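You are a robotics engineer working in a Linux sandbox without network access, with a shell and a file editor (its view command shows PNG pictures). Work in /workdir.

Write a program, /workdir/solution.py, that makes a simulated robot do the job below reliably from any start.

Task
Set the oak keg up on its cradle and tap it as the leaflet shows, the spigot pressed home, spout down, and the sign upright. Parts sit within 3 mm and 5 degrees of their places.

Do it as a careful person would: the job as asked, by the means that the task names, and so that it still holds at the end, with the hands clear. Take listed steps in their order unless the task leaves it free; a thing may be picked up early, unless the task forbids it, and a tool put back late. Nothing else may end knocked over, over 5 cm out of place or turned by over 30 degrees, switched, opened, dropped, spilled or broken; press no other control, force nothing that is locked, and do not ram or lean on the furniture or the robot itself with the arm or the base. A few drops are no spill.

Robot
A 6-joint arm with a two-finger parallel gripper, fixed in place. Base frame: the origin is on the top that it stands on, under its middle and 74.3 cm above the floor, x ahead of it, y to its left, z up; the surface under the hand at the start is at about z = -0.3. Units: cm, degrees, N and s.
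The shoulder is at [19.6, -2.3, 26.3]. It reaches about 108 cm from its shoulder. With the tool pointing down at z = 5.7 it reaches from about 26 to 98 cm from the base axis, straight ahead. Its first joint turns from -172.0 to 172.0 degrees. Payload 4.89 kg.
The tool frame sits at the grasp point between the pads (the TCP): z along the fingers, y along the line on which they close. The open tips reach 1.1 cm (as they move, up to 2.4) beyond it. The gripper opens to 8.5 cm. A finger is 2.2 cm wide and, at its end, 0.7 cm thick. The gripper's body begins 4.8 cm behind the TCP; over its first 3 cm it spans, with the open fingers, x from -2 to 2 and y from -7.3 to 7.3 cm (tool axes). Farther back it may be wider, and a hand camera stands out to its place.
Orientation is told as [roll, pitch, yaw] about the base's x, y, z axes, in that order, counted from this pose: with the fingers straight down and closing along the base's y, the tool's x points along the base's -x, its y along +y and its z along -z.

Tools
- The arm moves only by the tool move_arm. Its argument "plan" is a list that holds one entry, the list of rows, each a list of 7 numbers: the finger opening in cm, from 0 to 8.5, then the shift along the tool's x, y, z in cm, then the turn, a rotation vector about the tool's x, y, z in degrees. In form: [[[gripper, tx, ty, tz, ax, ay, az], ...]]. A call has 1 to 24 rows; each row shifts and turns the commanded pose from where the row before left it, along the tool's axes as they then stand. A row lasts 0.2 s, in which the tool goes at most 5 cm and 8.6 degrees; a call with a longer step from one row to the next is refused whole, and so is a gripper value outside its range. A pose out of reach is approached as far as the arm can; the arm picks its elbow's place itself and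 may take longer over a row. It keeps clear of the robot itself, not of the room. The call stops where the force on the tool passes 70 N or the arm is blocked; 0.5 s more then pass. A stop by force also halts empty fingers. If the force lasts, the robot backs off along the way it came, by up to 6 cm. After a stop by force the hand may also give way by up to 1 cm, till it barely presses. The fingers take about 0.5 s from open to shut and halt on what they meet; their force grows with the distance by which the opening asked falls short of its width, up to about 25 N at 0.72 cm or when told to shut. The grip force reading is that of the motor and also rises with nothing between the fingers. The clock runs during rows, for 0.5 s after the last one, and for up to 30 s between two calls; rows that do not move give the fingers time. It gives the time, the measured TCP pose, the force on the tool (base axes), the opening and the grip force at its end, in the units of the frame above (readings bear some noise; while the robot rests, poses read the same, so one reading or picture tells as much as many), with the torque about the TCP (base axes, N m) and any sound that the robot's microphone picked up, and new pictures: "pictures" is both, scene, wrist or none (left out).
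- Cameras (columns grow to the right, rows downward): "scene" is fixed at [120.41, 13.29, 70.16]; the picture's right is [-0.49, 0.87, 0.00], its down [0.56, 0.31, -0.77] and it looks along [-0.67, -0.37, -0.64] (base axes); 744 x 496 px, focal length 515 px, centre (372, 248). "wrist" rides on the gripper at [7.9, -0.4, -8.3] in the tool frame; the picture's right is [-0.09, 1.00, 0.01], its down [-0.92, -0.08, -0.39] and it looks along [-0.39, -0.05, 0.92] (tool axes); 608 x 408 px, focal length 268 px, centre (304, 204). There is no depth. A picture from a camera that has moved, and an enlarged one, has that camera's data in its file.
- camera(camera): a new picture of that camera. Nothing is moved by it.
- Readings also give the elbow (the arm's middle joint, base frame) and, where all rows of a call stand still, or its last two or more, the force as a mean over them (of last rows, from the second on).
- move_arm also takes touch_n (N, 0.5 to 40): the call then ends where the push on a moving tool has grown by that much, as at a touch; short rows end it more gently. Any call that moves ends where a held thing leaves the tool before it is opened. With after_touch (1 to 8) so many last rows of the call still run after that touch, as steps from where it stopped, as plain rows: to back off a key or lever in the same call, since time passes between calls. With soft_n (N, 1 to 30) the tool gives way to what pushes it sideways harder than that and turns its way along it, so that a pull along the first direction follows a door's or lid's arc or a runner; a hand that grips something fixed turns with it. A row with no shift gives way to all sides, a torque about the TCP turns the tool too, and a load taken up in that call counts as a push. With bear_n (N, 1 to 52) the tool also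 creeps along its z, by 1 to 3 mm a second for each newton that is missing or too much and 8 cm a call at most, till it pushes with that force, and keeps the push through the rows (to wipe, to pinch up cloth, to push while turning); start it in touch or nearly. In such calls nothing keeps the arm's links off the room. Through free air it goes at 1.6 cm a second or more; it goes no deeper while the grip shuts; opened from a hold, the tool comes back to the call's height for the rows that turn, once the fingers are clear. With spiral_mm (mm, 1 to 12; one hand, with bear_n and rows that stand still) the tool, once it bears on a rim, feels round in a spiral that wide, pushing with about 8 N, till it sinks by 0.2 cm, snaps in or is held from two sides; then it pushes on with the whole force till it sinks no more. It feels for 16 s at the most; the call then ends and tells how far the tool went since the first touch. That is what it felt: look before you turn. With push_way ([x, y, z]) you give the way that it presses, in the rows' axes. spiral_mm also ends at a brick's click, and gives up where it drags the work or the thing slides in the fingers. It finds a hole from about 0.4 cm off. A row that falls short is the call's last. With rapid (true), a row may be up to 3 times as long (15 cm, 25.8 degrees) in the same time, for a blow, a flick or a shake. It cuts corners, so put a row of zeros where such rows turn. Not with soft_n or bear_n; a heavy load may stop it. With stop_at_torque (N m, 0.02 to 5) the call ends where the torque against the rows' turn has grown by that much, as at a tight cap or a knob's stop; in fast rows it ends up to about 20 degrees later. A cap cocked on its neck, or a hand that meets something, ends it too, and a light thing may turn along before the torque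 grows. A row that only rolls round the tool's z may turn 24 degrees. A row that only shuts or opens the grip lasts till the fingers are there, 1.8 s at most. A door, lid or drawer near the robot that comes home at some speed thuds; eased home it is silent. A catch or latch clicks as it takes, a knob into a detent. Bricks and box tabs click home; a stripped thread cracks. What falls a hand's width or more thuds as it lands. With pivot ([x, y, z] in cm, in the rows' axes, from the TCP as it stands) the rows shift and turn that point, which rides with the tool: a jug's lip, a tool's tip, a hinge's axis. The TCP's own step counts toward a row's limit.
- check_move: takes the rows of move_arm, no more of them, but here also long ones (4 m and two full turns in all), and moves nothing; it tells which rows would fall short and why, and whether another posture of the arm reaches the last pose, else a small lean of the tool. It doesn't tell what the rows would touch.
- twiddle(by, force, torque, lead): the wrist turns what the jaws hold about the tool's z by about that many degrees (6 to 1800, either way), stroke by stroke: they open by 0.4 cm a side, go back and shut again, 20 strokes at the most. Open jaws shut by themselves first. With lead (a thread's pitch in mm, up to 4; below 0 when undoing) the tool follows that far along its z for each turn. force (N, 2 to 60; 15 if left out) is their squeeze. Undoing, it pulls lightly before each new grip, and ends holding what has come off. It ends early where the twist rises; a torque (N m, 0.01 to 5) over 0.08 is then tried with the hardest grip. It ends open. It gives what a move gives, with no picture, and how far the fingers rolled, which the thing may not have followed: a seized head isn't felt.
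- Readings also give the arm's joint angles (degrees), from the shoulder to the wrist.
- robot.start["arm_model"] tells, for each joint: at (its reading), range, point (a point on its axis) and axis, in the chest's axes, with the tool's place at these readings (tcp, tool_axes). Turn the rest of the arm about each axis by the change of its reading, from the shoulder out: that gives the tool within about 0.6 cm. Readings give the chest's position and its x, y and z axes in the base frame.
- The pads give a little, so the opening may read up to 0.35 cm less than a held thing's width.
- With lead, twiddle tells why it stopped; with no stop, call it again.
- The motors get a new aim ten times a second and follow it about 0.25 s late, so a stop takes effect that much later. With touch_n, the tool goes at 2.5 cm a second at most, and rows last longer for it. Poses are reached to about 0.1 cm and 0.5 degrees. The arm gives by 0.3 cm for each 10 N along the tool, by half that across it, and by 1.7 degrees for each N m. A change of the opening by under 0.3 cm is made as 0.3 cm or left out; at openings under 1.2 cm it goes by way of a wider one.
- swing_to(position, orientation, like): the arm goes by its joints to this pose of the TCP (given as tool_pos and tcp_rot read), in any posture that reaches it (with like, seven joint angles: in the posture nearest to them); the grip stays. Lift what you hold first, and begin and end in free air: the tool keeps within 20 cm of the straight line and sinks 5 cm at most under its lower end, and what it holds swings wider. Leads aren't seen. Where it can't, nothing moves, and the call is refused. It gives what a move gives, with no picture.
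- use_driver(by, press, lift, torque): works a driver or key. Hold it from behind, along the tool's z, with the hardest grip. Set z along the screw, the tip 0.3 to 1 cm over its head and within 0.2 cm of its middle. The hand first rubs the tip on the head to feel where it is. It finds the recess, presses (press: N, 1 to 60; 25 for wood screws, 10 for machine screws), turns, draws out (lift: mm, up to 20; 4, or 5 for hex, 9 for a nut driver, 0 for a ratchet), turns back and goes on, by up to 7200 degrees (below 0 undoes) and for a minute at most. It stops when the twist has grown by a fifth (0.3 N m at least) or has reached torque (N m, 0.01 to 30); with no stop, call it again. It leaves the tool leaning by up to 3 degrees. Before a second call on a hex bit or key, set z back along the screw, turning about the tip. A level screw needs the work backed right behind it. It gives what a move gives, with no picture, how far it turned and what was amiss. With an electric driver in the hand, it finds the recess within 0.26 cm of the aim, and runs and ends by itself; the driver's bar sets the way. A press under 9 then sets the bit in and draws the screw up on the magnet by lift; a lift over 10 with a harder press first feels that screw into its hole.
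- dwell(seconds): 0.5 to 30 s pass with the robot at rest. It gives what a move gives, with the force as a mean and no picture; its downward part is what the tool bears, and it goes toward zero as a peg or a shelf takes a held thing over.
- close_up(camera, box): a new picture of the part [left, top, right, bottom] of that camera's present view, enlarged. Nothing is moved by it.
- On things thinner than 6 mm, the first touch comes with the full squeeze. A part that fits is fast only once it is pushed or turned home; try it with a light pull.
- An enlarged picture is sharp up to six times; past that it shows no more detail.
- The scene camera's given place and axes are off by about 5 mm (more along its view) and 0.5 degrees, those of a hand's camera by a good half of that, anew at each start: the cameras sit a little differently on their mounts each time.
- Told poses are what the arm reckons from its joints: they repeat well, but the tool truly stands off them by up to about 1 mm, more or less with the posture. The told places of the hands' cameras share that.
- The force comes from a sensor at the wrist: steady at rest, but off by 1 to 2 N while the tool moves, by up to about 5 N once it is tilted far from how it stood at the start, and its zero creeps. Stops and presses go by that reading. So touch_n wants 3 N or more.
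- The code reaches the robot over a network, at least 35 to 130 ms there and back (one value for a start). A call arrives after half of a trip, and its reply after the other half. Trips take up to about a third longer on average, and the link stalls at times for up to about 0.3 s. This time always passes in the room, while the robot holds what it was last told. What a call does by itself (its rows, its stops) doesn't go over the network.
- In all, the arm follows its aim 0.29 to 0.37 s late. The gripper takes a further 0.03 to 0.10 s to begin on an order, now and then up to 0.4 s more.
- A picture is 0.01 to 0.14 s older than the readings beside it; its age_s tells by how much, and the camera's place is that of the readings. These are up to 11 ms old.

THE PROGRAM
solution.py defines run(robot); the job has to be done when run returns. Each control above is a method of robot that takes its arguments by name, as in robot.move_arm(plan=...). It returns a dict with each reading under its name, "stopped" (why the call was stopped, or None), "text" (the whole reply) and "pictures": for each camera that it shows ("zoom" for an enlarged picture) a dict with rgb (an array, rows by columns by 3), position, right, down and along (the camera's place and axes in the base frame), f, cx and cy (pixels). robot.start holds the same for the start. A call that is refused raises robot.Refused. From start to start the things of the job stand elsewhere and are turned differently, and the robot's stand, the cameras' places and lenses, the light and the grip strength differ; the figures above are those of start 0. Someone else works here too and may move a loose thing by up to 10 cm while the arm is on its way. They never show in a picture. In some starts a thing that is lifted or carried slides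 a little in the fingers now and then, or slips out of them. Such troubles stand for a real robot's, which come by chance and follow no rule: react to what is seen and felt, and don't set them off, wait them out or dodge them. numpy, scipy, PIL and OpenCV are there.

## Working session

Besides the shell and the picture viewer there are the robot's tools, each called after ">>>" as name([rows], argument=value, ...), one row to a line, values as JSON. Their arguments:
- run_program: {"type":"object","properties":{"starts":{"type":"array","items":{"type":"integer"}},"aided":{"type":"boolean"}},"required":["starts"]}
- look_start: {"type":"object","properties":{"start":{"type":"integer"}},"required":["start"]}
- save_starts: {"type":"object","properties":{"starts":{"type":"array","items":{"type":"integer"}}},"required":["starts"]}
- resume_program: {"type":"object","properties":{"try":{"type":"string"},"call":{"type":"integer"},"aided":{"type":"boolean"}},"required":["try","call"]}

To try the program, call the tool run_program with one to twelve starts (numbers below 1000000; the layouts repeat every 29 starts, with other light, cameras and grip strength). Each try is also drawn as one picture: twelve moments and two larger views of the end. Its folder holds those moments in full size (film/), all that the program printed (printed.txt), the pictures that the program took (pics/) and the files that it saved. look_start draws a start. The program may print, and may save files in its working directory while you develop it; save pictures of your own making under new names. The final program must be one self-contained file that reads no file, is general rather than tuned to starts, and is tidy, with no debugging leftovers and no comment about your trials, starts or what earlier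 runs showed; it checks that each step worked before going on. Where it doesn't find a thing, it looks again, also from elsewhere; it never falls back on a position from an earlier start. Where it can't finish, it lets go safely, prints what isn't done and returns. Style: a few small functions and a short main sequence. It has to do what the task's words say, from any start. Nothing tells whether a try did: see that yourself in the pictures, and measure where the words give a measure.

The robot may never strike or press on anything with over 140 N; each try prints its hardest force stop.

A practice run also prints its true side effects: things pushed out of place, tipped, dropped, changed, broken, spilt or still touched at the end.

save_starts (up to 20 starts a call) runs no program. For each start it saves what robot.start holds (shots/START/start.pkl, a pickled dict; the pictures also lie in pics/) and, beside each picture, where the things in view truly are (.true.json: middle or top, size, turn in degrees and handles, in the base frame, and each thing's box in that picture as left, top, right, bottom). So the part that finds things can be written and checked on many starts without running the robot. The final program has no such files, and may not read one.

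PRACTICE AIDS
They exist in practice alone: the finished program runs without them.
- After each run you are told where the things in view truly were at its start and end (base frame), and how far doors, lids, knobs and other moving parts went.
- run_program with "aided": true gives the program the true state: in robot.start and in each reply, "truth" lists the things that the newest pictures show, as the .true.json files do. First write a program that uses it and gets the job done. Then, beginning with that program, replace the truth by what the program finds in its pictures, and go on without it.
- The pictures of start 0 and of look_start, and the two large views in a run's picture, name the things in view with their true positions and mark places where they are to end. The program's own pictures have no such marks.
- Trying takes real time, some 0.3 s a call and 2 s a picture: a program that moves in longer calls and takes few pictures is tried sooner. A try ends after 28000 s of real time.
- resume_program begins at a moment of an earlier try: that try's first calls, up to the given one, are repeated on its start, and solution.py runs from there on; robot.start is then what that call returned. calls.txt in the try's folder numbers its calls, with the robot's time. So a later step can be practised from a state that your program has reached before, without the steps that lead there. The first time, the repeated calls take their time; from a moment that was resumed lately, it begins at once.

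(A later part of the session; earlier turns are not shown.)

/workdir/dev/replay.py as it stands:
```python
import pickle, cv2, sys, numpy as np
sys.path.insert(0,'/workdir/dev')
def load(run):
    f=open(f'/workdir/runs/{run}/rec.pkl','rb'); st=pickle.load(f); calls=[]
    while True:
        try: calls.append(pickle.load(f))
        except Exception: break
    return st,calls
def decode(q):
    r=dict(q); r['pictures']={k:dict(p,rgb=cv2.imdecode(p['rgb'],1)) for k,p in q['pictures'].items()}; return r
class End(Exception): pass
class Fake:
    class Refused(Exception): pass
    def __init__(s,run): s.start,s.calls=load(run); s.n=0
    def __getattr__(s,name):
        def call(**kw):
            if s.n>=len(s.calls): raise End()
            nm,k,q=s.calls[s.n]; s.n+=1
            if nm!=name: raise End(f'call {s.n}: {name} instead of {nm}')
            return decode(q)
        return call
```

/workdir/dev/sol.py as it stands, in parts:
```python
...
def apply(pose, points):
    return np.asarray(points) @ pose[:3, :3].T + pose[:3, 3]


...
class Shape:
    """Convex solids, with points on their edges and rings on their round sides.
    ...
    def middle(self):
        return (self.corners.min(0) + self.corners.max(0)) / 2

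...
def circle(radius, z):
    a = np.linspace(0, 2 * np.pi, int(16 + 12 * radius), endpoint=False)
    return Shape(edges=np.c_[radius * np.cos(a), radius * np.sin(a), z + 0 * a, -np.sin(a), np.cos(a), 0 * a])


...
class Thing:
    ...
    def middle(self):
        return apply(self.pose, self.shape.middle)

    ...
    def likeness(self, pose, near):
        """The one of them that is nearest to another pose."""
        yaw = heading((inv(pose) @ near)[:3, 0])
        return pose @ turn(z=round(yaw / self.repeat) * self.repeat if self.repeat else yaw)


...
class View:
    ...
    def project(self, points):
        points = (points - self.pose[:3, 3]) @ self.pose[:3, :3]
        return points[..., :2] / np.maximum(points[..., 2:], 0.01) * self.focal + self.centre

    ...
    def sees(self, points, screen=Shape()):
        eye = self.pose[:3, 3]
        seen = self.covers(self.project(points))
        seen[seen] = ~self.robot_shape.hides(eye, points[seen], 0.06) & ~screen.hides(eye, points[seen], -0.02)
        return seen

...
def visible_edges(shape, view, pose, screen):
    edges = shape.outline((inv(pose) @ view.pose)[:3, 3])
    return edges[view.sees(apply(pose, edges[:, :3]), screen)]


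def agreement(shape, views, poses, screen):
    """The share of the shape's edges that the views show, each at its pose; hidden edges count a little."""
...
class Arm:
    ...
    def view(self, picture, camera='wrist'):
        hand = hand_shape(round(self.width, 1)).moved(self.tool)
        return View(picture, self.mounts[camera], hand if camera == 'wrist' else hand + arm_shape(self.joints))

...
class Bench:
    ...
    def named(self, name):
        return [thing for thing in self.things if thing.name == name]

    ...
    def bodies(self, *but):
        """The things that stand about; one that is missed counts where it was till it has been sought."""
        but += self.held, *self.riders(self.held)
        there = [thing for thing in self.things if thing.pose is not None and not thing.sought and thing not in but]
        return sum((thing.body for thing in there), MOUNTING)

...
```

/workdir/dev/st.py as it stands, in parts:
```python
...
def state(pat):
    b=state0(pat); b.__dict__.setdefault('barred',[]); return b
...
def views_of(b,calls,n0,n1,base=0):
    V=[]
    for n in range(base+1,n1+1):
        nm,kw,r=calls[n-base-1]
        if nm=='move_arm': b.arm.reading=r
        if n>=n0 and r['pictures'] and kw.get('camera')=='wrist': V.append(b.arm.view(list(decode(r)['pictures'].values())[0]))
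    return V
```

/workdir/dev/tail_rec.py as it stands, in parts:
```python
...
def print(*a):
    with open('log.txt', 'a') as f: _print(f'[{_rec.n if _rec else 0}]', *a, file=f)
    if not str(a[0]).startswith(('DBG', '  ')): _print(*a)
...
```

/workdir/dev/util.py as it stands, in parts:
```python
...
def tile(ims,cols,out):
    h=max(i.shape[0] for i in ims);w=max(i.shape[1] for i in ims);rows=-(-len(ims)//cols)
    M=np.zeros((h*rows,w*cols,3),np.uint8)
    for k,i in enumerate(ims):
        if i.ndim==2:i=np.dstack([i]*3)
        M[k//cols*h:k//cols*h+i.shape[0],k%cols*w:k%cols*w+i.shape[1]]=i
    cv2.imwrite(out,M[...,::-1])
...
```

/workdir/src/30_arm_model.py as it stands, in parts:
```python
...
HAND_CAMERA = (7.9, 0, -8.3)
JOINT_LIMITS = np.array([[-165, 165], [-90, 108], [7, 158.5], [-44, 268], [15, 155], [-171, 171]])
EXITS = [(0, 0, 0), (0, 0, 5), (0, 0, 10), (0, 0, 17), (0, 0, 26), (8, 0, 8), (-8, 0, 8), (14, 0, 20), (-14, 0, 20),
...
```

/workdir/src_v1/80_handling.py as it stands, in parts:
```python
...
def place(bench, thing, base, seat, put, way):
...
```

```bash
cd /workdir && sed -i 's/\[7, 158.5\]/[7, 158.8]/' src/30_arm_model.py && ./build.sh && ./P dev/plan_all.py 6 8 && echo '{"most":1700,"state":"/workdir/runs/030_start18/state_468_handle.pkl"}' > dev/cfg.json; for s in 10 7 19; do ./L 030_start$s | grep -n -A70 'keg has slipped' | grep -v 'register\|final' | cut -d- -f2- | head -42; done; cat dev/p_slips.py
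```

```text
6 rail:4/2/9 rail:12/0/27 saddle:0/0/5 saddle:4/0/20 dish:38/0/19L30 keg:0/16/0 spigot:0/3/67F handle:9/0/46 bung:0/0/8 peg:0/0/8 sign:114/17/72FL10
8 rail:4/0/14 rail:4/7/5 saddle:0/0/11 saddle:4/0/29 dish:0/0/70F keg:0/11/4 spigot:0/2/66F handle:63/0/43L20 peg:0/2/8 sign:23/0/20
148:[477] the keg has slipped out
[485] seen keg [-0.06 -0.09 0.19 -0.09 -1.76 -3.41] 0.1
[510] seen keg [-0.2 -0.16 0.25 -0.36 -0.3 -0.45] 0.1
[558] seen keg [-0.08 -0.09 -0.11 -1.14 1.59 0.81] 0.09
[558] ==== keg False
[566] seen keg [-0.23 -0.01 -0.03 0.63 4.48 1.35] 0.09
[592] seen keg [-0.11 0.01 -0.23 -0.78 -1.37 1.09] 0.09
[642] seen keg [-0.08 -0.02 -0.12 0.64 -2.32 1.48] 0.09
[667] seen keg [-0.02 -0.09 -0.05 -0.55 -1.47 0.39] 0.09
[715] seen keg [0.08 -0.01 -0.06 0.57 0.22 2.6] 0.09
[740] seen keg [0.12 0.06 0.36 -0.6 -0.14 -0.12] 0.1
[789] seen keg [0.05 -0.06 0.45 -1.94 -0.97 1.02] 0.09
[789] the keg was not found
[791] Not fitted: keg, spigot, handle, bung, peg, sign
[791] real 1082 s, robot 785 s, cpu 232
116:[349] the keg has slipped out
[358] seen keg [-0.1 0.07 -0.12 0.42 2.96 -1.62] 0.08
[383] seen keg [-0.13 -0.37 0.03 -3.61 -1.8 1.78] 0.07
[432] seen keg [0.17 -0.08 -0.1 0.75 -2.2 -2.39] 0.06
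[432] ==== keg False
[440] seen keg [-0.09 0.35 -0.16 1.3 2.33 1.05] 0.08
[464] seen keg [-0.52 -0.23 -0.35 -2.85 1.69 -5.55] 0.16
[512] seen keg [-0.16 0.05 -0.1 -1.89 -0.43 -0.7] 0.09
[537] seen keg [-0.17 -0.08 -0.12 -1.77 1.16 -1.48] 0.08
[585] seen keg [-0. -0.15 0.09 -0.5 2.73 -0.85] 0.08
[610] seen keg [-0.33 0.03 -0.38 2.38 3.57 -2.64] 0.07
[658] seen keg [0.06 0.14 0.2 -0.32 1.59 -1.56] 0.08
[658] the keg was not found
[660] Not fitted: keg, spigot, handle, bung, peg, sign
[660] real 834 s, robot 605 s, cpu 171
103:[329] the keg has slipped out
[338] seen keg [0.06 0.32 -0.2 1.85 0.75 3.5] 0.11
[363] found keg [2] 0 [63.75 -28.17 4.92] 119.9
[363] tumbled keg 0.7 [63.45 -28.18 6.37] 37.5
[371] found keg [2] 0.74 [61.71 -28.22 4.86] 119.6
[371] tumbled keg 0.24 [61.07 -28.21 4.94] 108.4
[379] found keg [1] 0.71 [62.73 -28.19 6.64] 0.7
[379] tumbled keg 0.7 [63.2 -28.18 6.54] 22.8
[383] opening 0.16201807959474243
[387] ==== keg [16.43 29.68 177.7]
[387] no grip takes the keg to its place
[389] Not fitted: keg, spigot, handle, bung, peg, sign
[389] real 495 s, robot 350 s, cpu 99
# practice: let chosen parts fall once, somewhere along their carry
_follow, _carry, _assemble = Arm.follow, carry, assemble
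_S = {}
def assemble(bench, parts):
    if 'rng' not in _S:
        _S['rng'] = rng = np.random.default_rng(int(abs(bench.board.pose[0, 3])) + _cfg.get('seed', 0))
        pool = [p for p in parts if not p.fitted and p.name in _cfg.get('names', p.name)]
        _S['parts'] = [pool[i] for i in rng.permutation(len(pool))[:_cfg.get('slips', 3)]]
    _assemble(bench, parts)
def carry(bench, place):
    if bench.held in _S['parts']:
        _S['parts'].remove(bench.held); _S['now'] = _S['rng'].uniform(0.15, 0.9)
    try: return _carry(bench, place)
    finally: _S.pop('now', 0)
def _f(arm, poses, **o):
    if 'now' not in _S: return _follow(arm, poses, **o)
    k = int(_S.pop('now') * len(poses)); r = _follow(arm, poses[:k], **o)
    if r: return r
    arm.opening = min(arm.width + 1.2, 8.5); _follow(arm, poses[k:k + 1] * 3); arm.set_opening(0)
    return 'left'
Arm.follow = _f
```

>>> resume_program(try="030_start18", call=468, aided=true)

```text
start 18: the program ran to its end; ended at 1297 s after 364 calls; force stops 0; side effects: none; picture: runs/031_start18/film.png
truly, at the start (base frame, cm): cradle rail middle [16.5, -61.9, 1.8], turned -157.0 degrees; cradle saddle middle [36.6, -18.2, 2.5], turned 160.0 degrees; cradle rail middle [23.6, -36.4, 1.8], turned 97.0 degrees; cradle saddle middle [12.5, -31.0, 2.5], turned -12.0 degrees; small oak keg middle [68.6, -40.8, 7.7], turned 174.0 degrees; spigot handle middle [-2.4, -30.3, 1.9], turned 109.0 degrees; wooden bung middle [60.4, -29.2, 1.1], turned 168.0 degrees; vent peg middle [16.8, -19.7, 1.5], turned -114.0 degrees; copper drip dish middle [83.2, -21.6, 1.0], turned -54.0 degrees; chalk sign middle [4.4, -44.1, 2.9], turned 174.0 degrees; wooden spigot middle [25.7, -50.7, 2.9], turned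 174.0 degrees; keg leaflet middle [55.3, -62.9, 12.4], turned 176.0 degrees
truly, at the end (base frame, cm): cradle rail middle [39.3, -38.8, 2.6], turned -96.0 degrees; cradle saddle middle [44.2, -34.9, 4.5], turned -6.0 degrees; cradle rail middle [48.0, -39.8, 2.6], turned 84.0 degrees; cradle saddle middle [43.2, -43.7, 4.5], turned 174.0 degrees; small oak keg middle [43.7, -39.3, 11.5], turned 174.0 degrees; spigot handle middle [44.9, -28.4, 9.4], turned -6.0 degrees; wooden bung middle [43.7, -39.4, 18.9], turned -95.0 degrees; vent peg middle [43.7, -39.4, 20.2], turned 127.0 degrees; copper drip dish middle [44.9, -28.4, 1.8], turned 3.0 degrees; chalk sign middle [38.4, -26.2, 3.3], turned -7.0 degrees; wooden spigot middle [44.7, -30.6, 7.1], turned 174.0 degrees
the handle did not go in
The keg is set up and tapped.
real 513 s, robot 485 s, cpu 29
```

```bash
cd /workdir && ./L 031 | grep -v 'register\|final' | head -90
```

```text
[468] ==== handle [47.97 49.45 64.47]
[477] before handle [-0.07 -0.05 0.05 0.1 0.05 0.07] 0.88 lean 40 cost 48 91
[479] grip 3.28 3.3 [0.7 -0.08 0.25] None
[485] hold [-0.02 -0.13 -0.06 -8.89 0.16 0.01] 0.81 0.69 0.77
[495] hold [-0. 0.01 0. 0.46 -0. 0.06] 0.74 0.69 0.74
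[495] base [0.06 0.1 0.14 -0.01 0. 0.03] 0.87
[496] over [0.01 -0.01 2.53 0.11 0.29 0.12] [-0.1 -0.7 0.2]
[498] hold [-0.02 0.31 0.08 10.08 0.07 0.02] 0.74 0.8 0.86
[498] base [0.06 0.09 0.15 -0.02 0. 0.] 0.86
[499] over [-0.04 0.01 2.07 0.09 0.15 0.18] [-0.9 -0.8 0.4]
[500] step [-0.04 0. 1.86] [-0.1 -0.4 -0.5] 
[501] step [-0.02 0. 1.68] [-0. -0.6 -0.4] 
[502] step [0.01 -0. 1.54] [-0.4 -1.2 2.3] JAM
[503] step [0. -0.04 1.53] [-0.2 -1.2 2.1] JAM
[504] step [-0.04 -0.1 1.56] [-0.1 -0.8 1.9] JAM
[505] step [-0.06 -0.15 1.59] [0. -0.2 1.7] JAM
[506] step [-0.06 -0.18 1.56] [-0.3 -0.4 1.8] JAM
[507] step [-0.1 -0.28 1.55] [0. -0. 2.] JAM
[508] the handle did not go in
[514] hold [0.01 -0.02 0. -0.34 -0.01 0.04] 0.89 0.81 0.88
[514] base [0. 0. 0. 0. 0. 0.] 0.0
[515] over [0.01 0.06 0.78 -0.02 0.2 0.01] [-0.3 -0.7 0.6]
[517] hold [0.02 -0.02 0.03 0.26 0.02 -0.03] 0.88 0.82 0.89
[517] base [0. 0. 0. 0. 0. 0.] 0.0
[519] over [0.03 0.04 0.28 0.24 0.21 -0.02] [-0.7 -0.8 -0.1]
[520] down [0.03 0.06 0.05 0.34 0.21 -0.02] [-0.7 -1. 1.4]
[529] seen handle [-0.1 -0.3 -0.15 -0.75 -0.34 0.34] 0.88
[529] inspected handle [-0.07 -0.24 -0.1 -0.41 -0.13 0.32]
[537] seen spigot [0.02 0.19 -0.04 -0.06 -0.21 0.02] 0.89
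[537] ==== handle [28.89 28.91 0.93]
[541] neighbour bung 0.81
[542] before handle [0.1 0.08 0.02 0.05 0.04 -0.1] 0.88 lean 0 cost 20 0
[544] grip 3.28 3.3 [0.02 -0.26 0.39] None
[550] hold [0.08 0.03 0.06 1.05 -0.81 -0.14] 0.7 0.88 0.86
[557] hold [-0.05 0.03 -0.02 0.1 0.23 -0.01] 0.83 0.81 0.87
[557] base [0.05 0.04 0.01 -0. 0.01 0.] 0.39
[558] over [0.02 0.03 2.49 0.18 0.29 0.02] [0.3 -0.2 -0.1]
[560] hold [-0.02 -0.06 -0.07 -0.65 -0.02 0.02] 0.47 0.76 0.77
[560] base [0.05 -0.08 0.04 -0. 0.01 0.03] 0.23
[561] over [0.01 -0.02 2.07 -0.17 -0.14 0.01] [-0.2 -0.4 0.1]
[562] step [0.02 -0.02 1.85] [0.2 -0.5 -0.2] 
[563] step [0.03 -0.03 1.65] [0.2 -0.3 -0.] 
[564] step [0.01 -0.01 1.43] [0.1 -0.1 -0.2] 
[565] step [0.02 -0.03 1.24] [-0.2 -0.3 -0.] 
[566] step [0.01 -0.05 1.05] [0. -0.1 -0.2] 
[567] step [0.02 -0.03 0.85] [0. -0.4 -0.1] 
[568] step [0.02 -0.02 0.64] [0.2 -0.6 0.] 
[569] step [0.03 -0.04 0.44] [0. -0.4 0.1] 
[570] step [0.02 -0. 0.23] [0.1 -0.2 -0.] 
[571] step [0.03 -0.01 0.09] [-0.1 -0.4 0.3] 
[572] step [0.03 -0.05 -0.03] [-0.2 -0.2 2.7] 
[586] also keg [0.01 0.19 0.03 0.08 0.03 0.06] 0.86
[586] also spigot [0.02 0.03 0.06 -0.84 0.36 -0.03] 0.78
[586] seen handle [0.04 -0.13 0.08 0.31 0.22 -0.11] 0.93
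[586] inspected handle [0.04 -0.07 0.03 -0.69 0.43 -0.03]
[586] ==== keg [0.28 0.3 0.32]
[591] before keg [0.08 -0.06 0.01 0.02 0.22 -0.01] 0.88 lean 0 cost 15 0
[593] grip 3.83 3.89 [0.17 -0.35 0.68] None
[596] hold [0.01 -0.01 0.02 -0.04 -0.23 0.01] 0.89 0.89 0.85
[602] hold [0.01 0. -0.01 0.03 0.05 0.04] 0.84 0.88 0.85
[602] base [0.01 0.01 -0.01 0. -0. -0.02] 0.51
[603] over [0.01 0. 2.24 0.17 -0.21 -0.18] [-0.1 -0.3 -5.8]
[605] hold [-0.01 -0.02 0. -0.09 0.04 -0.07] 0.87 0.89 0.87
[605] base [0.02 -0.02 0. -0. 0. 0.02] 0.52
[606] over [0.04 0. 1.8 0.08 -0.18 -0.29] [0.7 0.1 -5.7]
[607] down [-0.01 0.02 -0. 0.08 -0.18 -0.29] [0.3 -0.5 -5.5]
[621] also spigot [-0.01 0.1 0.04 -0.52 -0.39 0.13] 0.67
[621] also handle [-0.1 -0.64 0.04 -11.32 2.33 -0.08] 0.76
[621] seen keg [-0.1 0.06 -0.1 -0.15 0.13 0.2] 0.87
[621] inspected keg [-0.09 0.06 -0.1 -0.07 -0.04 -0.07]
[621] ==== handle [0.3 0.73 12.32]
[625] neighbour bung 0.79
[626] before handle [-0.01 -0.07 0.19 0.21 -0.11 -1.58] 0.82 lean 22 cost 24 5
[628] grip 3.31 3.3 [-0.02 -0.11 0.1] None
[634] hold [-0.06 -0.47 -0.02 -9.21 1.26 0.15] 0.68 0.86 0.88
[640] hold [-0.01 -0. -0.01 -0.12 0.06 0.21] 0.87 0.84 0.87
[640] base [-0.01 0.13 0.04 0.01 -0.03 0.14] 0.85
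[641] over [0.05 -0.03 2.4 -0.09 -0.15 0.1] [-0.1 -0.5 0.1]
[643] hold [0.01 0.09 -0.08 -0.59 0.05 0.09] 0.87 0.84 0.85
[643] base [-0.02 0.17 0.03 0.02 -0.03 0.15] 0.84
[644] over [-0. 0.02 2.06 0.01 -0.01 0.21] [-0.9 -0.4 0.1]
[645] step [0.02 0. 1.82] [0.4 0.1 0.7] 
[646] step [0.02 0. 1.63] [-0. 0.4 1.2] 
[647] step [0.04 0.02 1.53] [-0.2 1. 2.9] JAM
[648] step [0.04 0.06 1.52] [-0.2 0.9 2.5] JAM
[649] step [-0.03 0.11 1.48] [0.1 -0.4 0.6] 
[650] step [-0.01 0.12 1.28] [0.4 -0. 0.4] 
[651] step [-0.04 0.11 1.07] [0.2 -0. 0.4] 
[652] step [0.05 0.08 0.88] [0.1 1. 0.7] 
[653] step [0.03 0.08 0.66] [0.2 0.2 0.6] 
```

```bash
cd /workdir && cat src/40_vision.py
```

```text
# ---------------------------------------------------------------- pictures

DOUBTFUL, LIKELY, SURE = 0.45, 0.58, 0.76      # agreements of a model with the pictures


def read(image, pixels):
    """The image's values at an array of pixels."""
    pixels = (pixels - 0.5).astype(np.float32)
    return cv2.remap(image, pixels[..., 0], pixels[..., 1], cv2.INTER_LINEAR)


def squared_gradient(image, blur):
    """The colour gradient with its angle doubled, so that both signs of an edge count alike."""
    image = cv2.GaussianBlur(image, (0, 0), blur)
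    gx, gy = (cv2.Scharr(image, -1, *order, scale=1 / 32) for order in ((1, 0), (0, 1)))
    total = np.ones((1, 3), np.float32)
    return np.dstack([cv2.transform(gx * gx - gy * gy, total), cv2.transform(2 * gx * gy, total)])


def doubled(normals):
    return np.stack([normals[..., 0] ** 2 - normals[..., 1] ** 2, 2 * normals[..., 0] * normals[..., 1]], -1)


def camera_pose(picture):
    axes = Rotation.from_matrix(np.c_[picture['right'], picture['down'], picture['along']])
    return shift(*picture['position']) @ turn(*axes.as_rotvec(degrees=True))


class View:
    """A picture, its camera, and what of the robot stood in it."""

    def __init__(self, picture, mount, robot_shape):
        self.rgb = picture['rgb']
        self.focal, self.centre = picture['f'], np.array([picture['cx'], picture['cy']])
        self.size = np.array(self.rgb.shape[1::-1])
        self.told = camera_pose(picture)
        self.pose = self.told @ mount
        self.robot_shape = robot_shape
        self.doubt = 0.0            # how far aside all that it shows may be, against other views

    @property
    def tones(self):
        return 16 * np.sqrt(self.rgb.astype(np.float32) + 20)

    @cached_property
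    def gradient(self):
        return squared_gradient(self.tones, 0.8)

    @cached_property
    def grain(self):
        return max(0.6, float(np.median(norm(self.gradient[::3, ::3], axis=2))) ** 0.5)

    def weights(self, screen):
        """How much each pixel tells about the bench: most straight down, nothing on the robot or on the screen."""
        free = np.zeros(self.size[::-1], np.uint8)
        free[2:-2, 2:-2] = 1
        for solid in self.robot_shape.solids + screen.solids:
            points = np.concatenate([share * solid + (1 - share) * solid[:48, None] for share in (0.2, 0.5)]).reshape(-1, 3)
            ahead = np.r_[solid, points][apply(inv(self.pose), np.r_[solid, points])[:, 2] > 1]
            if len(ahead) > 4:
                cv2.fillConvexPoly(free, cv2.convexHull(self.project(ahead).astype(np.int32)), 0)
        edges = screen.edges[self.covers(self.project(screen.edges[:, :3])), None]
        cv2.polylines(free, self.project(edges[..., :3] + [[-0.5], [0.5]] * edges[..., 3:]).astype(np.int32), False, 0)
        rays = (grid(*map(np.arange, self.size)).swapaxes(0, 1) - self.centre) / self.focal
        steep = -(rays @ self.pose[2, :2] + self.pose[2, 2]) / np.sqrt(1 + (rays ** 2).sum(2))
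        return (cv2.erode(free, np.ones((9, 9))) * np.maximum(steep - 0.35, 0) * 3).astype(np.float32)

    def project(self, points):
        points = (points - self.pose[:3, 3]) @ self.pose[:3, :3]
        return points[..., :2] / np.maximum(points[..., 2:], 0.01) * self.focal + self.centre

    def covers(self, pixels):
        return ((pixels > 4) & (pixels < self.size - 4)).all(-1)

    def sees(self, points, screen=Shape()):
        eye = self.pose[:3, 3]
        seen = self.covers(self.project(points))
        seen[seen] = ~self.robot_shape.hides(eye, points[seen], 0.06) & ~screen.hides(eye, points[seen], -0.02)
        return seen

    def trace(self, edges, pose):
        """Pixels, normals and pixels per cm of the edge points of a shape at the pose."""
        points = apply(pose, edges[:, :3])
        pixels = self.project(points)
        along = self.project(apply(pose, edges[:, :3] + 0.01 * edges[:, 3:])) - pixels
        zoom = self.focal / ((points - self.pose[:3, 3]) @ self.pose[:3, 2])
        return pixels, along[:, ::-1] * [1, -1] / norm(along, axis=1, keepdims=True), zoom

    def nearest_edges(self, pixels, normals, reach):
        """How far along each normal the likeliest edge lies, and its strength in grains (0 for none)."""
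        steps = np.arange(-int(reach.max()) - 2, int(reach.max()) + 3)
        gradient = read(self.gradient, pixels[:, None] + steps[:, None] * normals[:, None])
        strength = np.sqrt(np.maximum((gradient * doubled(normals)[:, None]).sum(2), 0)) / self.grain
        before, here, after, steps = strength[:, :-2], strength[:, 1:-1], strength[:, 2:], steps[1:-1]
        peak = (here >= before) & (here > after) & (here > 2.2) & (np.abs(steps) <= reach[:, None] + 0.5)
        best = np.arange(len(pixels)), (peak * here ** 0.6 * np.exp(-1.5 * (steps / reach[:, None]) ** 2)).argmax(1)
        bend = np.minimum(before + after - 2 * here, -1e-6)[best]
        return steps[best[1]] + np.clip((before - after)[best] / (2 * bend), -1, 1), (peak * here)[best]


def visible_edges(shape, view, pose, screen):
    edges = shape.outline((inv(pose) @ view.pose)[:3, 3])
    return edges[view.sees(apply(pose, edges[:, :3]), screen)]


def agreement(shape, views, poses, screen):
    """The share of the shape's edges that the views show, each at its pose; hidden edges count a little."""
    found, count = 0, 10
    for view, pose in zip(views, poses):
        edges = shape.outline((inv(pose) @ view.pose)[:3, 3])
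        seen = view.sees(apply(pose, edges[:, :3]), screen)
        count += np.where(seen, 1, 0.1).sum()
        if seen.any():
            pixels, normals, zoom = view.trace(edges[seen], pose)
            reach = np.maximum(0.06 * zoom, 1.0)
            distance, strength = view.nearest_edges(pixels, normals, reach)
            found += np.minimum(strength / 4, 1) @ (np.abs(distance) < reach)
    return found / count


def edge_equations(view, edges, poses, reach):
    """Per edge point: how far off its edge lies, how far that is trusted, how far off it may be,
    how it moves from the first of the poses to each of the others, and with the view's doubt."""
    if not len(edges):
        return np.zeros((4 + len(poses), 0))
    pixels, normals, zoom = view.trace(edges, poses[0])
    distance, strength = view.nearest_edges(pixels, normals, np.maximum(reach * zoom, 1.5))
    trust = 0.15 * strength ** 2 / (strength ** 2 + 25) / (0.3 ** 2 + (0.01 * zoom) ** 2)
    moves = [((view.project(apply(pose, edges[:, :3])) - pixels) * normals).sum(1) for pose in poses[1:]]
    return np.array([distance, trust, np.maximum(0.5 * reach * zoom, 0.7), *moves, *normals.T * zoom * view.doubt])


def fit_pose(shape, views, guess, spread, reach=0.4, screen=Shape(), axes=np.eye(4)):
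    """The pose near the guess at which the shape's edges meet those in the views, and their agreement.

    spread tells how far the guess may be off along and about the given axes; the screen hides edges.
    """
    if not views:
        return guess, 0.0
    pivot = shift(*(apply(guess, shape.middle) - axes[:3, 3])) @ axes
    ways, rest = np.diag(spread)[np.flatnonzero(spread)].astype(float), inv(pivot) @ guess
    count, x = len(ways), np.zeros(len(ways) + 2 * len(views))

    def asides():
        return [shift(*view.pose[:3, :2] @ aside * view.doubt) for view, aside in zip(views, x[count:].reshape(-1, 2))]

    for number, reach in enumerate(np.geomspace(reach, 0.06, 7)):
        poses = np.array([pivot @ nudge((x[:count] + step) @ ways) @ rest for step in 1e-3 * np.eye(count + 1, count, -1)])
        if number in (0, 3):
            seen = [visible_edges(shape, view, poses[0], screen) for view in views]
        equations = [edge_equations(view, edges, aside @ poses, reach) for view, edges, aside in zip(views, seen, asides())]
        distance, trust, limit, *moves = np.hstack(equations)[:-2]
        slopes, step = np.r_[1e3 * np.array(moves), block_diag(*[rows[-2:] for rows in equations])], 0 * x
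        for _ in range(5):
            weighted = slopes * trust / (1 + ((step @ slopes - distance) / limit) ** 2) ** 2
            prior = 1 / (1 + (np.arange(len(x)) < count) * (x + step) ** 2 / 3)
            step = np.linalg.solve(weighted @ slopes.T + np.diag(prior), weighted @ distance - prior * x)
        x += step
        x[count:] = np.clip(x[count:], -3, 3)
    pose = pivot @ nudge(x[:count] @ ways) @ rest
    return pose, agreement(shape, views, [aside @ pose for aside in asides()], screen)


def refit(shape, views, guess, spread, screen, axes=np.eye(4)):
    """Fit a shape near the guess; where that agrees badly, also from a little further off in all ways."""
    best = fit_pose(shape, views, guess, spread, 0.35, screen, axes)
    if best[1] < SURE:
        wide = np.array(spread) * 4
        pivot = shift(*(apply(guess, shape.middle) - axes[:3, 3])) @ axes
        starts = [pivot @ nudge(side * way) @ inv(pivot) @ guess for way in np.diag(wide) for side in (-2, -1, 1, 2)]
        fits = [fit_pose(shape, views, start, wide, 0.45, screen, axes) for start in [guess] + starts]
        other = max(fits, key=lambda fit: fit[1])
        best = other if other[1] > max(best[1] + 0.08, LIKELY) else best
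    return best


class Relief:
    """The level and upright edges on which several views agree, at each height over a patch of the bench."""

    def __init__(self, views, frame, half_x, half_y, pitch, screen=Shape()):
        self.views, self.pitch, self.corner = views, pitch, frame @ shift(-half_x, -half_y)
        self.size = round(2 * half_x / pitch), round(2 * half_y / pitch)
        self.layers, self.sources = {}, []
        for view in views:
            zoom = pitch * view.focal / (inv(frame) @ view.pose)[2, 3]
            tones = cv2.GaussianBlur(view.tones, (0, 0), np.clip(0.35 * zoom, 0.1, 5))
            self.sources.append((view, np.dstack([tones, view.weights(screen) * np.float32(min(zoom, 2) / 1.5)])))

    def layer(self, level):
        if level not in self.layers:
            self.layers[level] = self.compute_layer(level)
        return self.layers[level]

    def compute_layer(self, level):
        total = np.zeros((3, *self.size[::-1]), np.float32)
        count = np.full((2, *self.size[::-1]), 0.5, np.float32)
        for view, image in self.sources:
            plane = inv(view.pose) @ self.corner @ shift(z=level * self.pitch)
            lens = np.array([[view.focal, 0, view.centre[0] - 0.5], [0, view.focal, view.centre[1] - 0.5], [0, 0, 1]])
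            image = cv2.warpPerspective(image, lens @ plane[:3, [0, 1, 3]] * [self.pitch, self.pitch, 1], self.size,
                                        flags=cv2.INTER_LINEAR | cv2.WARP_INVERSE_MAP)
            left, top, width, height = cv2.boundingRect((image[..., 3] > 0).astype(np.uint8))
            if width and height:
                rows, columns = slice(top, top + height), slice(left, left + width)
                weight = image[rows, columns, 3]
                a, b = cv2.split(squared_gradient(image[rows, columns, :3], 0.9))
                gain = weight / (cv2.magnitude(a, b) + 10)
                eye = (inv(plane)[:3, 3] / self.pitch).astype(np.float32)
                y, x = (np.float32(axis) - at for axis, at in zip(np.ogrid[rows, columns], eye[1::-1]))
                aslant = 1 / (x * x + y * y + 0.1 * eye[2] ** 2)
                total[:, rows, columns] += gain * [a, b, aslant * (a * (y * y - x * x) - 2 * b * x * y)]
                count[:, rows, columns] += weight, weight * aslant * (x * x + y * y)
        return total / count[[0, 0, 1]]

    def match(self, edges):
        """How well edge points suit the layers, for every shift of them."""
        total = np.zeros(self.size[::-1], np.float32)
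        height, width = total.shape
        places = (edges[:, :3] / self.pitch).round().astype(int)
        for (x, y, level), weights in zip(places, np.c_[-doubled(edges[:, 3:5]), edges[:, 5] ** 8]):
            part = total[max(-y, 0):height - max(y, 0), max(-x, 0):width - max(x, 0)]
            for image, weight in zip(self.layer(level), weights):
                if abs(weight) > 0.1 and abs(x) < width and abs(y) < height:
                    cv2.scaleAdd(image[max(y, 0):height + min(y, 0), max(x, 0):width + min(x, 0)], weight, part, part)
        return total / len(edges)

    def footprint(self, shape):
        mask = np.zeros(self.size[::-1], np.uint8)
        for solid in shape.moved(inv(self.corner), 1 / self.pitch).solids:
            cv2.fillConvexPoly(mask, cv2.convexHull(solid[:, :2].round().astype(np.int32)), 1)
        return mask > 0

    def candidates(self, shape, rest, yaws, count, where=True):
        """The likeliest poses, with scores, of a shape that lies as rest tells, shifted and turned on the patch."""
        lying = shape.moved(rest)
        sky = lying.middle + [0, 0, 1000]
        edges = lying.outline(sky)
        edges = edges[~lying.hides(sky, edges[:, :3] + [0, 0, 0.9], 0.05)]
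        edges = np.r_[edges, lying.edges[(np.abs(lying.edges[:, 5]) > 0.95) & (lying.edges[:, 2] > 1.5)]]
        edges = edges[::len(edges) // 100 + 1]
        best = np.full(self.size[::-1], -1, np.float32)
        best_yaw = np.zeros_like(best)
        for yaw in yaws:
            score = self.match(Shape(edges=edges).moved(turn(z=yaw)).edges)
            length = (turn(z=yaw)[1::-1, 0] * (np.ptp(edges[:, 0]) + 0.5) / self.pitch).round().astype(int)
            runs_on = np.minimum(np.roll(score, length, (0, 1)), np.roll(score, -length, (0, 1)))
            score -= 0.8 * np.maximum(runs_on, 0)       # a long line is no part
            best_yaw[score > best] = yaw
            best = np.maximum(best, score)
        peaks = np.argwhere((best == maximum_filter(best * where, 7)) & (best > 0.1))
        peaks = sorted(map(tuple, peaks), key=lambda peak: -best[peak])[:count]
        return [(best[y, x], self.corner @ shift(x * self.pitch, y * self.pitch) @ turn(z=best_yaw[y, x]) @ rest)
                for y, x in peaks]


def suitability(shape, volume, pitch, turns, middles):
    """How well the shape's outline from above suits a stack of layers, for many attitudes and places of its middle."""
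    axes = np.float32(turns.as_matrix())
    edges = shape.outlines[(axes[:, 2] @ SIDES.T).argmax(1)]
    edges = (edges.reshape(len(axes), -1, 3) @ axes.swapaxes(1, 2)).reshape(edges.shape)
    points = edges[..., :3] + np.float32(middles[:, None])
    cells = np.ravel_multi_index((points / pitch + 0.5).astype(np.int32).T, volume.shape[:3], mode='clip').T
    shown = volume.reshape(-1, 3)[cells]
    suits = shown[..., 2] * edges[..., 5] ** 8 - (shown[..., :2] * doubled(edges[..., 3:5])).sum(2)
    return suits.mean(1) + np.minimum(points[..., 2].min(1), 0)


def fittest(scores, middles, count):
    """The numbers of the best candidates; each further one at the same spot counts less."""
    order = np.argsort(-scores)[:2000]
    crowd = np.tril(distance_matrix(middles[order], middles[order]) < 2).sum(1)
    return order[np.argsort(0.08 * np.log(crowd) - scores[order])[:count]]


def tumbled(shape, relief):
    """The likeliest poses, with scores, of a shape that may lie any way: random ones, bred to suit the relief."""
    levels = range(int((6 + shape.radius) / relief.pitch))
    volume = np.array([relief.layer(level) for level in levels]).transpose(3, 2, 0, 1).copy()
    random, count, brood = np.random.default_rng(0), 40000, 30
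    strength = norm(volume[..., :2], axis=3).astype(float) ** 6 + 1e-9
    cells = np.unravel_index(random.choice(strength.size, count, p=strength.ravel() / strength.sum()), strength.shape)
    turns = Rotation.random(count, random_state=0)
    middles = np.transpose(cells) * relief.pitch - turns.apply(random.choice(shape.skin, count) - shape.middle)
    scores, best = suitability(shape, volume, relief.pitch, turns, middles), np.arange(count)
    levers = np.sqrt((1 - np.eye(3)) @ np.ptp(shape.corners, axis=0) ** 2) / 2
    for keep in np.geomspace(400, 60, 30).astype(int):
        parents = np.repeat(best[fittest(scores[best], middles[best], keep)], brood)
        steps = random.normal(size=(keep * brood, 6)) * random.integers(2, size=(keep * brood, 6))
        steps *= np.tile(np.geomspace(0.02, 0.3 * shape.radius, brood) - 0.02, keep)[:, None]
        middles = middles[parents] + turns[parents].apply(steps[:, :3])
        turns = turns[parents] * Rotation.from_rotvec(steps[:, 3:] / levers)
        scores = suitability(shape, volume, relief.pitch, turns, middles)
        best = scores.reshape(keep, brood).argmax(1) + brood * np.arange(keep)
    return [(scores[i], relief.corner @ shift(*middles[i]) @ turn(*turns[i].as_rotvec(degrees=True)) @ shift(*-shape.middle))
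            for i in best]
```

```bash
cd /workdir && cat dev/calls.py dev/pics.py dev/crop.py dev/meas.py | head -90; Q=1 ./P dev/calls.py 031_start18 28 40 handle spigot keg | cut -c1-220;  ./L 031 | grep -v 'register\|final' | sed -n 91,130p
```

```text
# calls.py run n0 n1 [thing...]: calls with readings and truth changes
from st import *
run=sorted(glob.glob(f'/workdir/runs/{sys.argv[1]}'))[-1].split('/')[-1]
st,calls=load(run); last={}; base=int(__import__('os').environ.get('B',0))
for n,(nm,kw,r) in enumerate(calls,1+base):
    show=int(sys.argv[2])<=n<=int(sys.argv[3])
    if show and nm not in('camera','close_up') and not __import__('os').environ.get('Q'):
        if nm=='check_move':
            if 'every' not in r['text']: print(n,nm,r['text'][:200])
        else: print(n,nm,len(kw.get('plan',[[]])[0]),{k:v for k,v in kw.items() if k not in('plan','position','orientation','like','push_way')},np.delete(r['joint angles'],2).round(),r['tool_pos'],'F',r['wrist_force'],'w',r['width'],(r['stopped'] or '')[:60],r.get('heard',''))
    T=r.get('truth') or []
    T=T if isinstance(T,list) else sum([v['things'] if isinstance(v,dict) else v for v in T.values()],[])
    for t in T:
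        if any(w in t['name'] for w in sys.argv[4:]):
            s=f"{t['centre']} yaw {t['yaw']} tilt {t['tilt']}"; L=last.setdefault(t['name'],[])
            if s not in L[-(2 if 'cradle' in t['name'] else 1):]:
                L.append(s)
                if show: print('    ',n,t['name'],s)
# pics.py run base n1 n2 ... : tile the pictures of these calls
import sys,glob; from replay import *; import util
run=sorted(glob.glob(f'/workdir/runs/{sys.argv[1]}*'))[-1].split('/')[-1]; st,calls=load(run); base=int(sys.argv[2]); ims=[]
for n in sys.argv[3:]:
    n=int(n)
    while not calls[n-base-1][2]['pictures']: n-=1
    im=list(decode(calls[n-base-1][2])['pictures'].values())[0]['rgb'].copy(); cv2.putText(im,str(n),(5,20),0,.7,(255,255,0),2); ims.append(cv2.resize(im,(486,326),interpolation=cv2.INTER_AREA))
util.tile(ims,3,'/workdir/tmp/a.png')
# crop.py run x y z half n0 n1 [base]: crops round a point from all pictures in a range of calls
from st import *
import util
run=sorted(glob.glob(f'/workdir/runs/{sys.argv[1]}*'))[-1].split('/')[-1]; st,calls=load(run); P=np.array(list(map(float,sys.argv[2:5]))); half=float(sys.argv[5]); base=int(sys.argv[8]) if len(sys.argv)>8 else 0; ims=[]
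for n in range(int(sys.argv[6]),int(sys.argv[7])+1):
    for p in decode(calls[n-base-1][2])['pictures'].values():
        v=View(p,shift(0.4),Shape()); u=v.project(P)
        if v.covers(u):
            h=half*v.focal/norm(v.pose[:3,3]-P); im=cv2.resize(cv2.getRectSubPix(p['rgb'],(int(2*h),)*2,tuple(u)),(200,200),interpolation=cv2.INTER_CUBIC); cv2.putText(im,str(n),(3,15),0,.5,(255,255,0),1); ims.append(im)
util.tile(ims[::len(ims)//18+1],6,'/workdir/tmp/b.png')
import util,pickle,sys
from sol_old import *
from scipy.optimize import least_squares
from scipy.spatial import cKDTree
def mkview(p,E=np.eye(4)): return View(p,E,hand_shape(8.5).moved(p['T']))
def draw(view,shape,pose,im=None,col=(0,255,255),screen=Shape(),k=1):
    im=cv2.resize(view.rgb,None,fx=k,fy=k) if im is None else im
    M=inv(view.pose)@pose;e=visible_edges(shape,view,M,screen)
    for u in view.pixels(apply(M,e[:,:3])): cv2.circle(im,(int((u[0]*k-.5)*16),int((u[1]*k-.5)*16)),8,col,-1,cv2.LINE_AA,4)
    return im
def refine(make,p0,views,pose,free,s,reaches=(.2,.12,.08,.05),jit=.03):
    names=list(p0);x0=np.array(list(p0.values()),float);n=len(x0);free=np.array(free,float)
    x=np.r_[x0,np.zeros(6+3*len(views))]
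    def Ms(x): return [inv(v.pose)@shift(*x[n+6+3*i:n+9+3*i])@pose@nudge(x[n:n+6]*free)@np.diag([s,s,s,1]) for i,v in enumerate(views)]
    cache={}
    for reach in reaches:
        sh=make(**dict(zip(names,x[:n])));G=[];M0=Ms(x)
        for v,M in zip(views,M0):
            e=visible_edges(sh,v,M,Shape());px,nr,zm=v.trace(e,M);d,st=v.nearest_edges(px,nr,np.maximum(reach*zm,1.5));k=st>3
            G.append((e[k],(px+d[:,None]*nr)[k],nr[k],zm[k]))
        def res(x):
            key=(reach,x[:n].tobytes())
            if key not in cache:
                sh=make(**dict(zip(names,x[:n])));sh=Shape([],sh.edges,sh.rings);o=[]
                for M,g in zip(M0,G):
                    e=sh.outline(inv(M)[:3,3]);o.append(e[cKDTree(e).query(g[0])[1]])
                cache[key]=o
            r=[((v.pixels(apply(M,e[:,:3]))-g[1])*g[2]).sum(1)/np.hypot(.3,.008*g[3]) for v,M,g,e in zip(views,Ms(x),G,cache[key])]
            return np.concatenate(r),np.r_[(x[:n]-x0)/.15,x[n:n+6]*.1,x[n+6:]/jit*3]
        r,pr=res(x);J=[];Jp=[]
        for k in range(len(x)):
            y=x.copy();y[k]+=1e-4;a,b=res(y);J.append((a-r)*1e4);Jp.append((b-pr)*1e4)
        J=np.array(J).T;Jp=np.array(Jp).T;st=np.zeros(len(x));J[np.abs(J)>400]=0
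        for _ in range(8):
            w=1/(1+((r+J@st)/(reach*35))**2)**2
            H=(J.T*w)@J+Jp.T@Jp;st=-np.linalg.solve(H,(J.T*w)@r+Jp.T@pr)
        x=x+st
    sd=np.sqrt(np.diag(inv(H)))
    print(', '.join(f'{k}={v:.3f}'+('?' if e>.02 else '') for k,v,e in zip(names,x,sd)),'| pose',x[n:n+6]*free,'med',np.median(abs(r+J@st)).round(2),'jit',abs(x[n+6:]).max().round(3))
    return make(**dict(zip(names,x[:n]))).moved(scale=s),pose@nudge(x[n:n+6]*free)
def board(w=11,y0=-15,y1=10,sx=4.5,sw=.76,sl=8.58,ry=-11.3,rw=2.5,gx=6.8,gy=-12.85,gl=3.08,gw=.36):
    return block((-w,w),(y0,y1),(-1.6,0))+rectangle(0,(y0+y1)/2,0,w,(y1-y0)/2,.5)+rectangle(sx,0,0,sw,sl)+rectangle(-sx,0,0,sw,sl)+rectangle(0,ry,0,rw,rw)+rectangle(gx,gy,0,gl,gw)
def calib(sh,views,B,s):
    keys=[v.told.round(1).tobytes() for v in views];U=list(dict.fromkeys(keys));ix=[U.index(k) for k in keys]
    def placing(x):
        P=B@nudge(x[:6])@np.diag([s+x[12]]*3+[1]);E=nudge(x[6:12])
        return [inv(v.told@nudge(x[13+6*i:19+6*i])@E)@P for v,i in zip(views,ix)]
    x=fit_edges(sh,views,placing,[1,1,1,0,0,3]+[.3]*3+[.4]*3+[.03]+([.03]*3+[.04]*3)*len(U),np.geomspace(.7,.06,10))
    print(x[:13],'\n',x[13:].reshape(-1,6))
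    return B@nudge(x[:6]),nudge(x[6:12]),s+x[12]
if __name__=='__main__':
    L=pickle.load(open('m12.pkl','rb'))
    V=[mkview(p) for p in L[:35]]
    B=shift(31.6,-45.4,-.4)@turn(z=179)@shift(-17.7+1.2,-15.5+2.55,1.58)
     28 spigot handle [44.9, -28.1, 11.9] yaw 174.0 tilt 9
     31 spigot handle [44.9, -28.1, 11.5] yaw 174.0 tilt 1
     32 spigot handle [44.9, -28.1, 11.3] yaw 174.0 tilt 1
     33 spigot handle [44.9, -28.1, 11.1] yaw 174.0 tilt 1
     34 small oak keg [43.7, -39.2, 11.6] yaw 174.0 tilt 91
     34 spigot handle [44.9, -28.1, 11.0] yaw 174.0 tilt 1
     34 wooden spigot [44.7, -30.5, 7.1] yaw 174.0 tilt 91
     35 spigot handle [44.9, -28.1, 10.9] yaw 174.0 tilt 1
     35 wooden spigot [44.7, -30.6, 7.1] yaw 174.0 tilt 91
     36 spigot handle [44.9, -28.0, 10.9] yaw 174.0 tilt 1
     37 small oak keg [43.7, -39.3, 11.6] yaw 174.0 tilt 91
     37 spigot handle [45.0, -28.0, 11.0] yaw 174.0 tilt 1
     38 spigot handle [45.0, -28.0, 10.9] yaw 174.0 tilt 1
     39 spigot handle [45.0, -27.9, 10.9] yaw 174.0 tilt 1
     40 small oak keg [43.7, -39.4, 11.5] yaw 174.0 tilt 90
     40 spigot handle [44.9, -28.2, 13.4] yaw 174.0 tilt 9
     40 wooden spigot [44.7, -30.7, 7.1] yaw 174.0 tilt 90
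[654] step [0.07 0.08 0.46] [-0.1 0.1 0.6] 
[655] step [0.05 0.09 0.26] [0.2 -0. 0.6] 
[656] step [0.04 0.08 0.06] [0.2 0.1 1.] 
[657] step [0.05 0.08 -0.01] [0.4 -0.5 4.2] 
[671] also keg [-0.03 0.03 0.03 -0.04 -0.04 0.12] 0.87
[671] also spigot [-0.04 0.08 0.02 -0.18 -0.11 0.32] 0.79
[671] seen handle [-0.04 -0.1 -0.01 0.42 -0.15 0.13] 0.93
[671] inspected handle [0.02 0.07 -0.01 0.73 -0.17 0.14]
[671] ==== bung [26.41 26.42 0.27]
[676] before bung [0.08 0.06 0.01 0. 0.02 -0.01] 0.88 lean 0 cost 15 0
[678] grip 2.88 2.91 [0.1 -0.38 0.48] None
[681] hold [0.01 -0.02 0.03 0.08 1.5 0.] 0.71 0.85 0.83
[687] hold [-0.03 -0.01 0. -0.16 -0.23 -0.] 0.8 0.85 0.84
[687] base [-0.02 -0.04 -0. 0.06 -0.04 -0.05] 0.75
[688] over [-0.03 -0.04 1.71 -0.13 -0.1 -0.] [0.1 -0.2 0.6]
[690] hold [0.01 0.03 -0. 0.06 0.34 -0.] 0.84 0.82 0.84
[690] base [-0.03 -0.03 0.01 0.1 -0.07 0.02] 0.7
[691] over [-0.01 -0. 1.31 -0.03 0.21 0.] [0.3 0.2 0.2]
[692] step [0. 0.01 1.08] [0.5 -0.1 0.] 
[693] step [-0.01 0.01 0.89] [0.1 -0.1 0.2] 
[694] step [-0.01 0.01 0.75] [-0. 0.1 1.9] 
[695] step [-0.02 0.01 0.68] [-0.2 0.3 4.5] 
[696] step [0.01 -0.02 0.57] [-0.1 0.6 7.4] 
[697] step [0.03 -0.08 0.41] [-0. 0.9 8.8] 
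[698] step [0.06 -0.08 0.35] [-0.5 1.8 10.7] 
[699] step [0.06 -0.08 0.32] [0.4 1.2 13.8] 
[700] step [0.06 -0.09 0.14] [-1.1 3.1 15.7] 
[701] step [0.07 -0.08 0.07] [-0.1 2. 17.7] 
[702] step [0.09 -0.11 -0.06] [-1.3 3.4 20.3] 
[703] step [0.07 -0.09 -0.17] [-0.6 2.7 22.5] 
[704] step [0.08 -0.09 -0.17] [-0.9 3.2 26.8] 
[705] step [0.08 -0.09 -0.18] [-1.6 4.3 31.6] 
[718] also keg [-0.02 0.03 -0.01 0.04 0.03 -0.1] 0.86
[718] seen bung [-0.1 -0.05 0.15 0.26 -0.17 -4.78] 0.93
[718] inspected bung [0.02 -0.07 0.01 0.27 0.06 -0.]
[718] ==== peg [38.24 38.25 0.58]
[723] before peg [0.14 -0.12 -0.01 -0.31 -0.52 -0.11] 0.89 lean 20 cost 45 29
[725] grip 1.37 1.36 [0.77 -0.14 0.79] None
[731] hold [0.05 0.05 0.01 0.8 -0. 0.07] 0.8 0.85 0.86
[738] hold [-0.02 -0.01 -0.02 -0.23 -0.07 0.] 0.84 0.8 0.85
```

```bash
cd /workdir && cat >> dev/st.py <<'E'

def draw(view,shape,poses,screen=Shape(),half=None,size=400):
    c=view.project(apply(poses[0],shape.middle)); h=(half or shape.radius*1.3)*view.focal/norm(view.pose[:3,3]-apply(poses[0],shape.middle)); k=size/(2*h)
    im=cv2.warpAffine(view.rgb,np.array([[k,0,k*(h-c[0]+.5)-.5],[0,k,k*(h-c[1]+.5)-.5]]),(size,size),flags=cv2.INTER_CUBIC)
    for pose,col in zip(poses,[(0,255,255),(255,0,255),(255,255,0)]):
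        for u in view.project(apply(pose,visible_edges(shape,view,pose,screen)[:,:3])): cv2.circle(im,tuple((((u-c+h)*k-.5)*16).astype(int).tolist()),12,col,-1,cv2.LINE_AA,4)
    return im
E
cat > tmp/h.py <<'E'
from st import *
import util
b=state('031_start18/state_621_handle.pkl'); h=b.named('handle')[0]
st,calls=load('031_start18')
V=views_of(b,calls,610,621,468)
good=h.likeness(h.place.goal,h.pose); ims=[]
for v in V:
    if v.sees(h.middle[None])[0] and v.focal>900:
        print(v.focal,[round(agreement(h.shape,[v],[p],b.bodies(h)),2) for p in (good,h.pose)]); ims.append(draw(v,h.shape,[good,h.pose],b.bodies(h)))
util.tile(ims,4,'tmp/a.png')
E
./P tmp/h.py
```

```text
1551.2 [np.float64(0.5), np.float64(0.64)]
1596.8 [np.float64(0.54), np.float64(0.62)]
1586.4 [np.float64(0.57), np.float64(0.76)]
1586.4 [np.float64(0.54), np.float64(0.77)]
```

View /workdir/tmp/a.png

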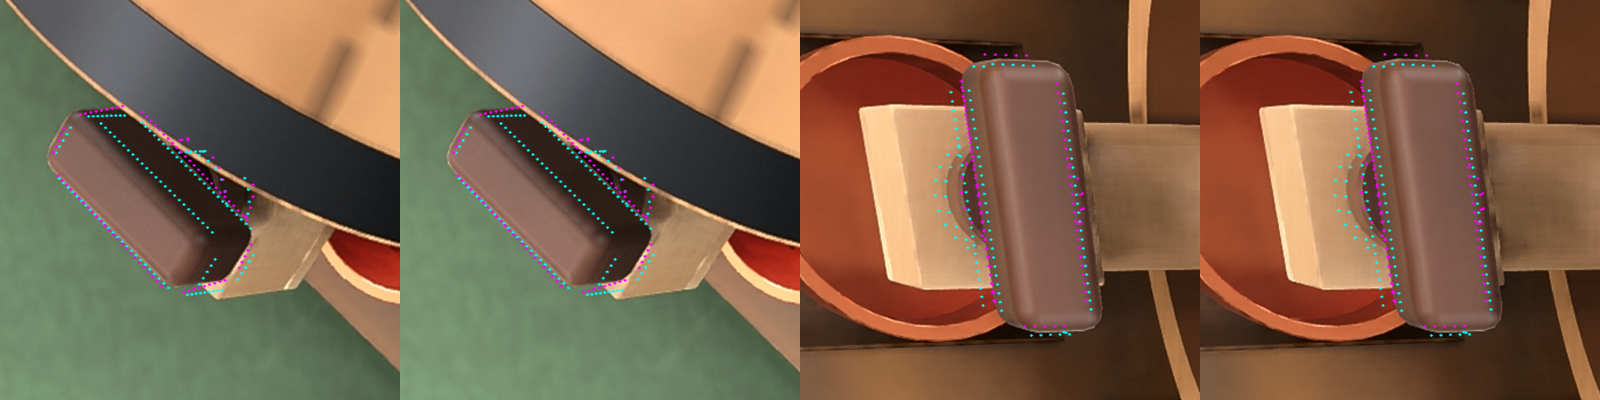

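```bash
cd /workdir && B=468 ./P dev/calls.py 031_start18 590 622 handle  | cut -c1-160
```

```text
592 move_arm 11 {'touch_n': 5} [-60.  16. 112. 128.  90. 126.] [43.63, -39.37, 19.28] F [0.2, -0.3, 0.1] w 5.83  
593 move_arm 1 {} [-60.  16. 112. 128.  90. 126.] [43.63, -39.38, 19.29] F [0.1, -0.5, 0.9] w 3.83  
594 move_arm 5 {} [-60.  13. 110. 123.  90. 126.] [43.62, -39.34, 22.43] F [0.2, 0.1, -5.8] w 3.83  
     594 spigot handle [44.9, -28.6, 12.5] yaw -6.0 tilt 0
598 move_arm 9 {} [-60.  12. 109. 122.  90. 126.] [43.57, -39.27, 23.03] F [0.0, 0.0, -6.3] w 3.83  
     598 spigot handle [44.9, -28.5, 13.1] yaw -6.0 tilt 0
600 move_arm 6 {} [-60.  12. 109. 122.  90. 126.] [43.57, -39.27, 23.02] F [-0.4, -0.2, -6.1] w 3.83  
603 move_arm 3 {'touch_n': 4} [-60.  14. 110. 124.  90. 126.] [43.6, -39.22, 21.55] F [-0.1, -0.3, -5.8] w 3.83  
     603 spigot handle [44.9, -28.4, 11.6] yaw -6.0 tilt 0
606 move_arm 1 {'touch_n': 4} [-60.  14. 111. 125.  90. 126.] [43.55, -39.2, 21.11] F [0.7, 0.1, -5.7] w 3.83  
     606 spigot handle [44.9, -28.4, 11.2] yaw -6.0 tilt 0
607 move_arm 16 {'touch_n': 4} [-60.  16. 112. 128.  90. 126.] [43.6, -39.22, 19.31] F [0.3, -0.5, -5.5] w 3.83 stopped in row 16: the force on the tool changed
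     607 spigot handle [44.9, -28.4, 9.4] yaw -6.0 tilt 0
608 move_arm 1 {} [-60.  16. 112. 128.  90. 126.] [43.6, -39.22, 19.31] F [-0.3, -0.3, 0.1] w 5.8  
     608 spigot handle [44.9, -28.5, 9.4] yaw -6.0 tilt 0
609 move_arm 4 {} [-60.  12. 108. 120.  90. 126.] [43.58, -39.2, 24.32] F [-0.4, -0.2, -0.5] w 5.8  
611 move_arm 16 {} [-98. -17. 134. 111.  54. 140.] [28.7, -34.41, 28.66] F [-0.6, -1.0, 0.6] w 5.8  
617 move_arm 20 {} [-46. -14. 137. 151. 114. 128.] [37.53, -27.77, 31.16] F [-0.8, -1.1, -0.6] w 5.8  
```

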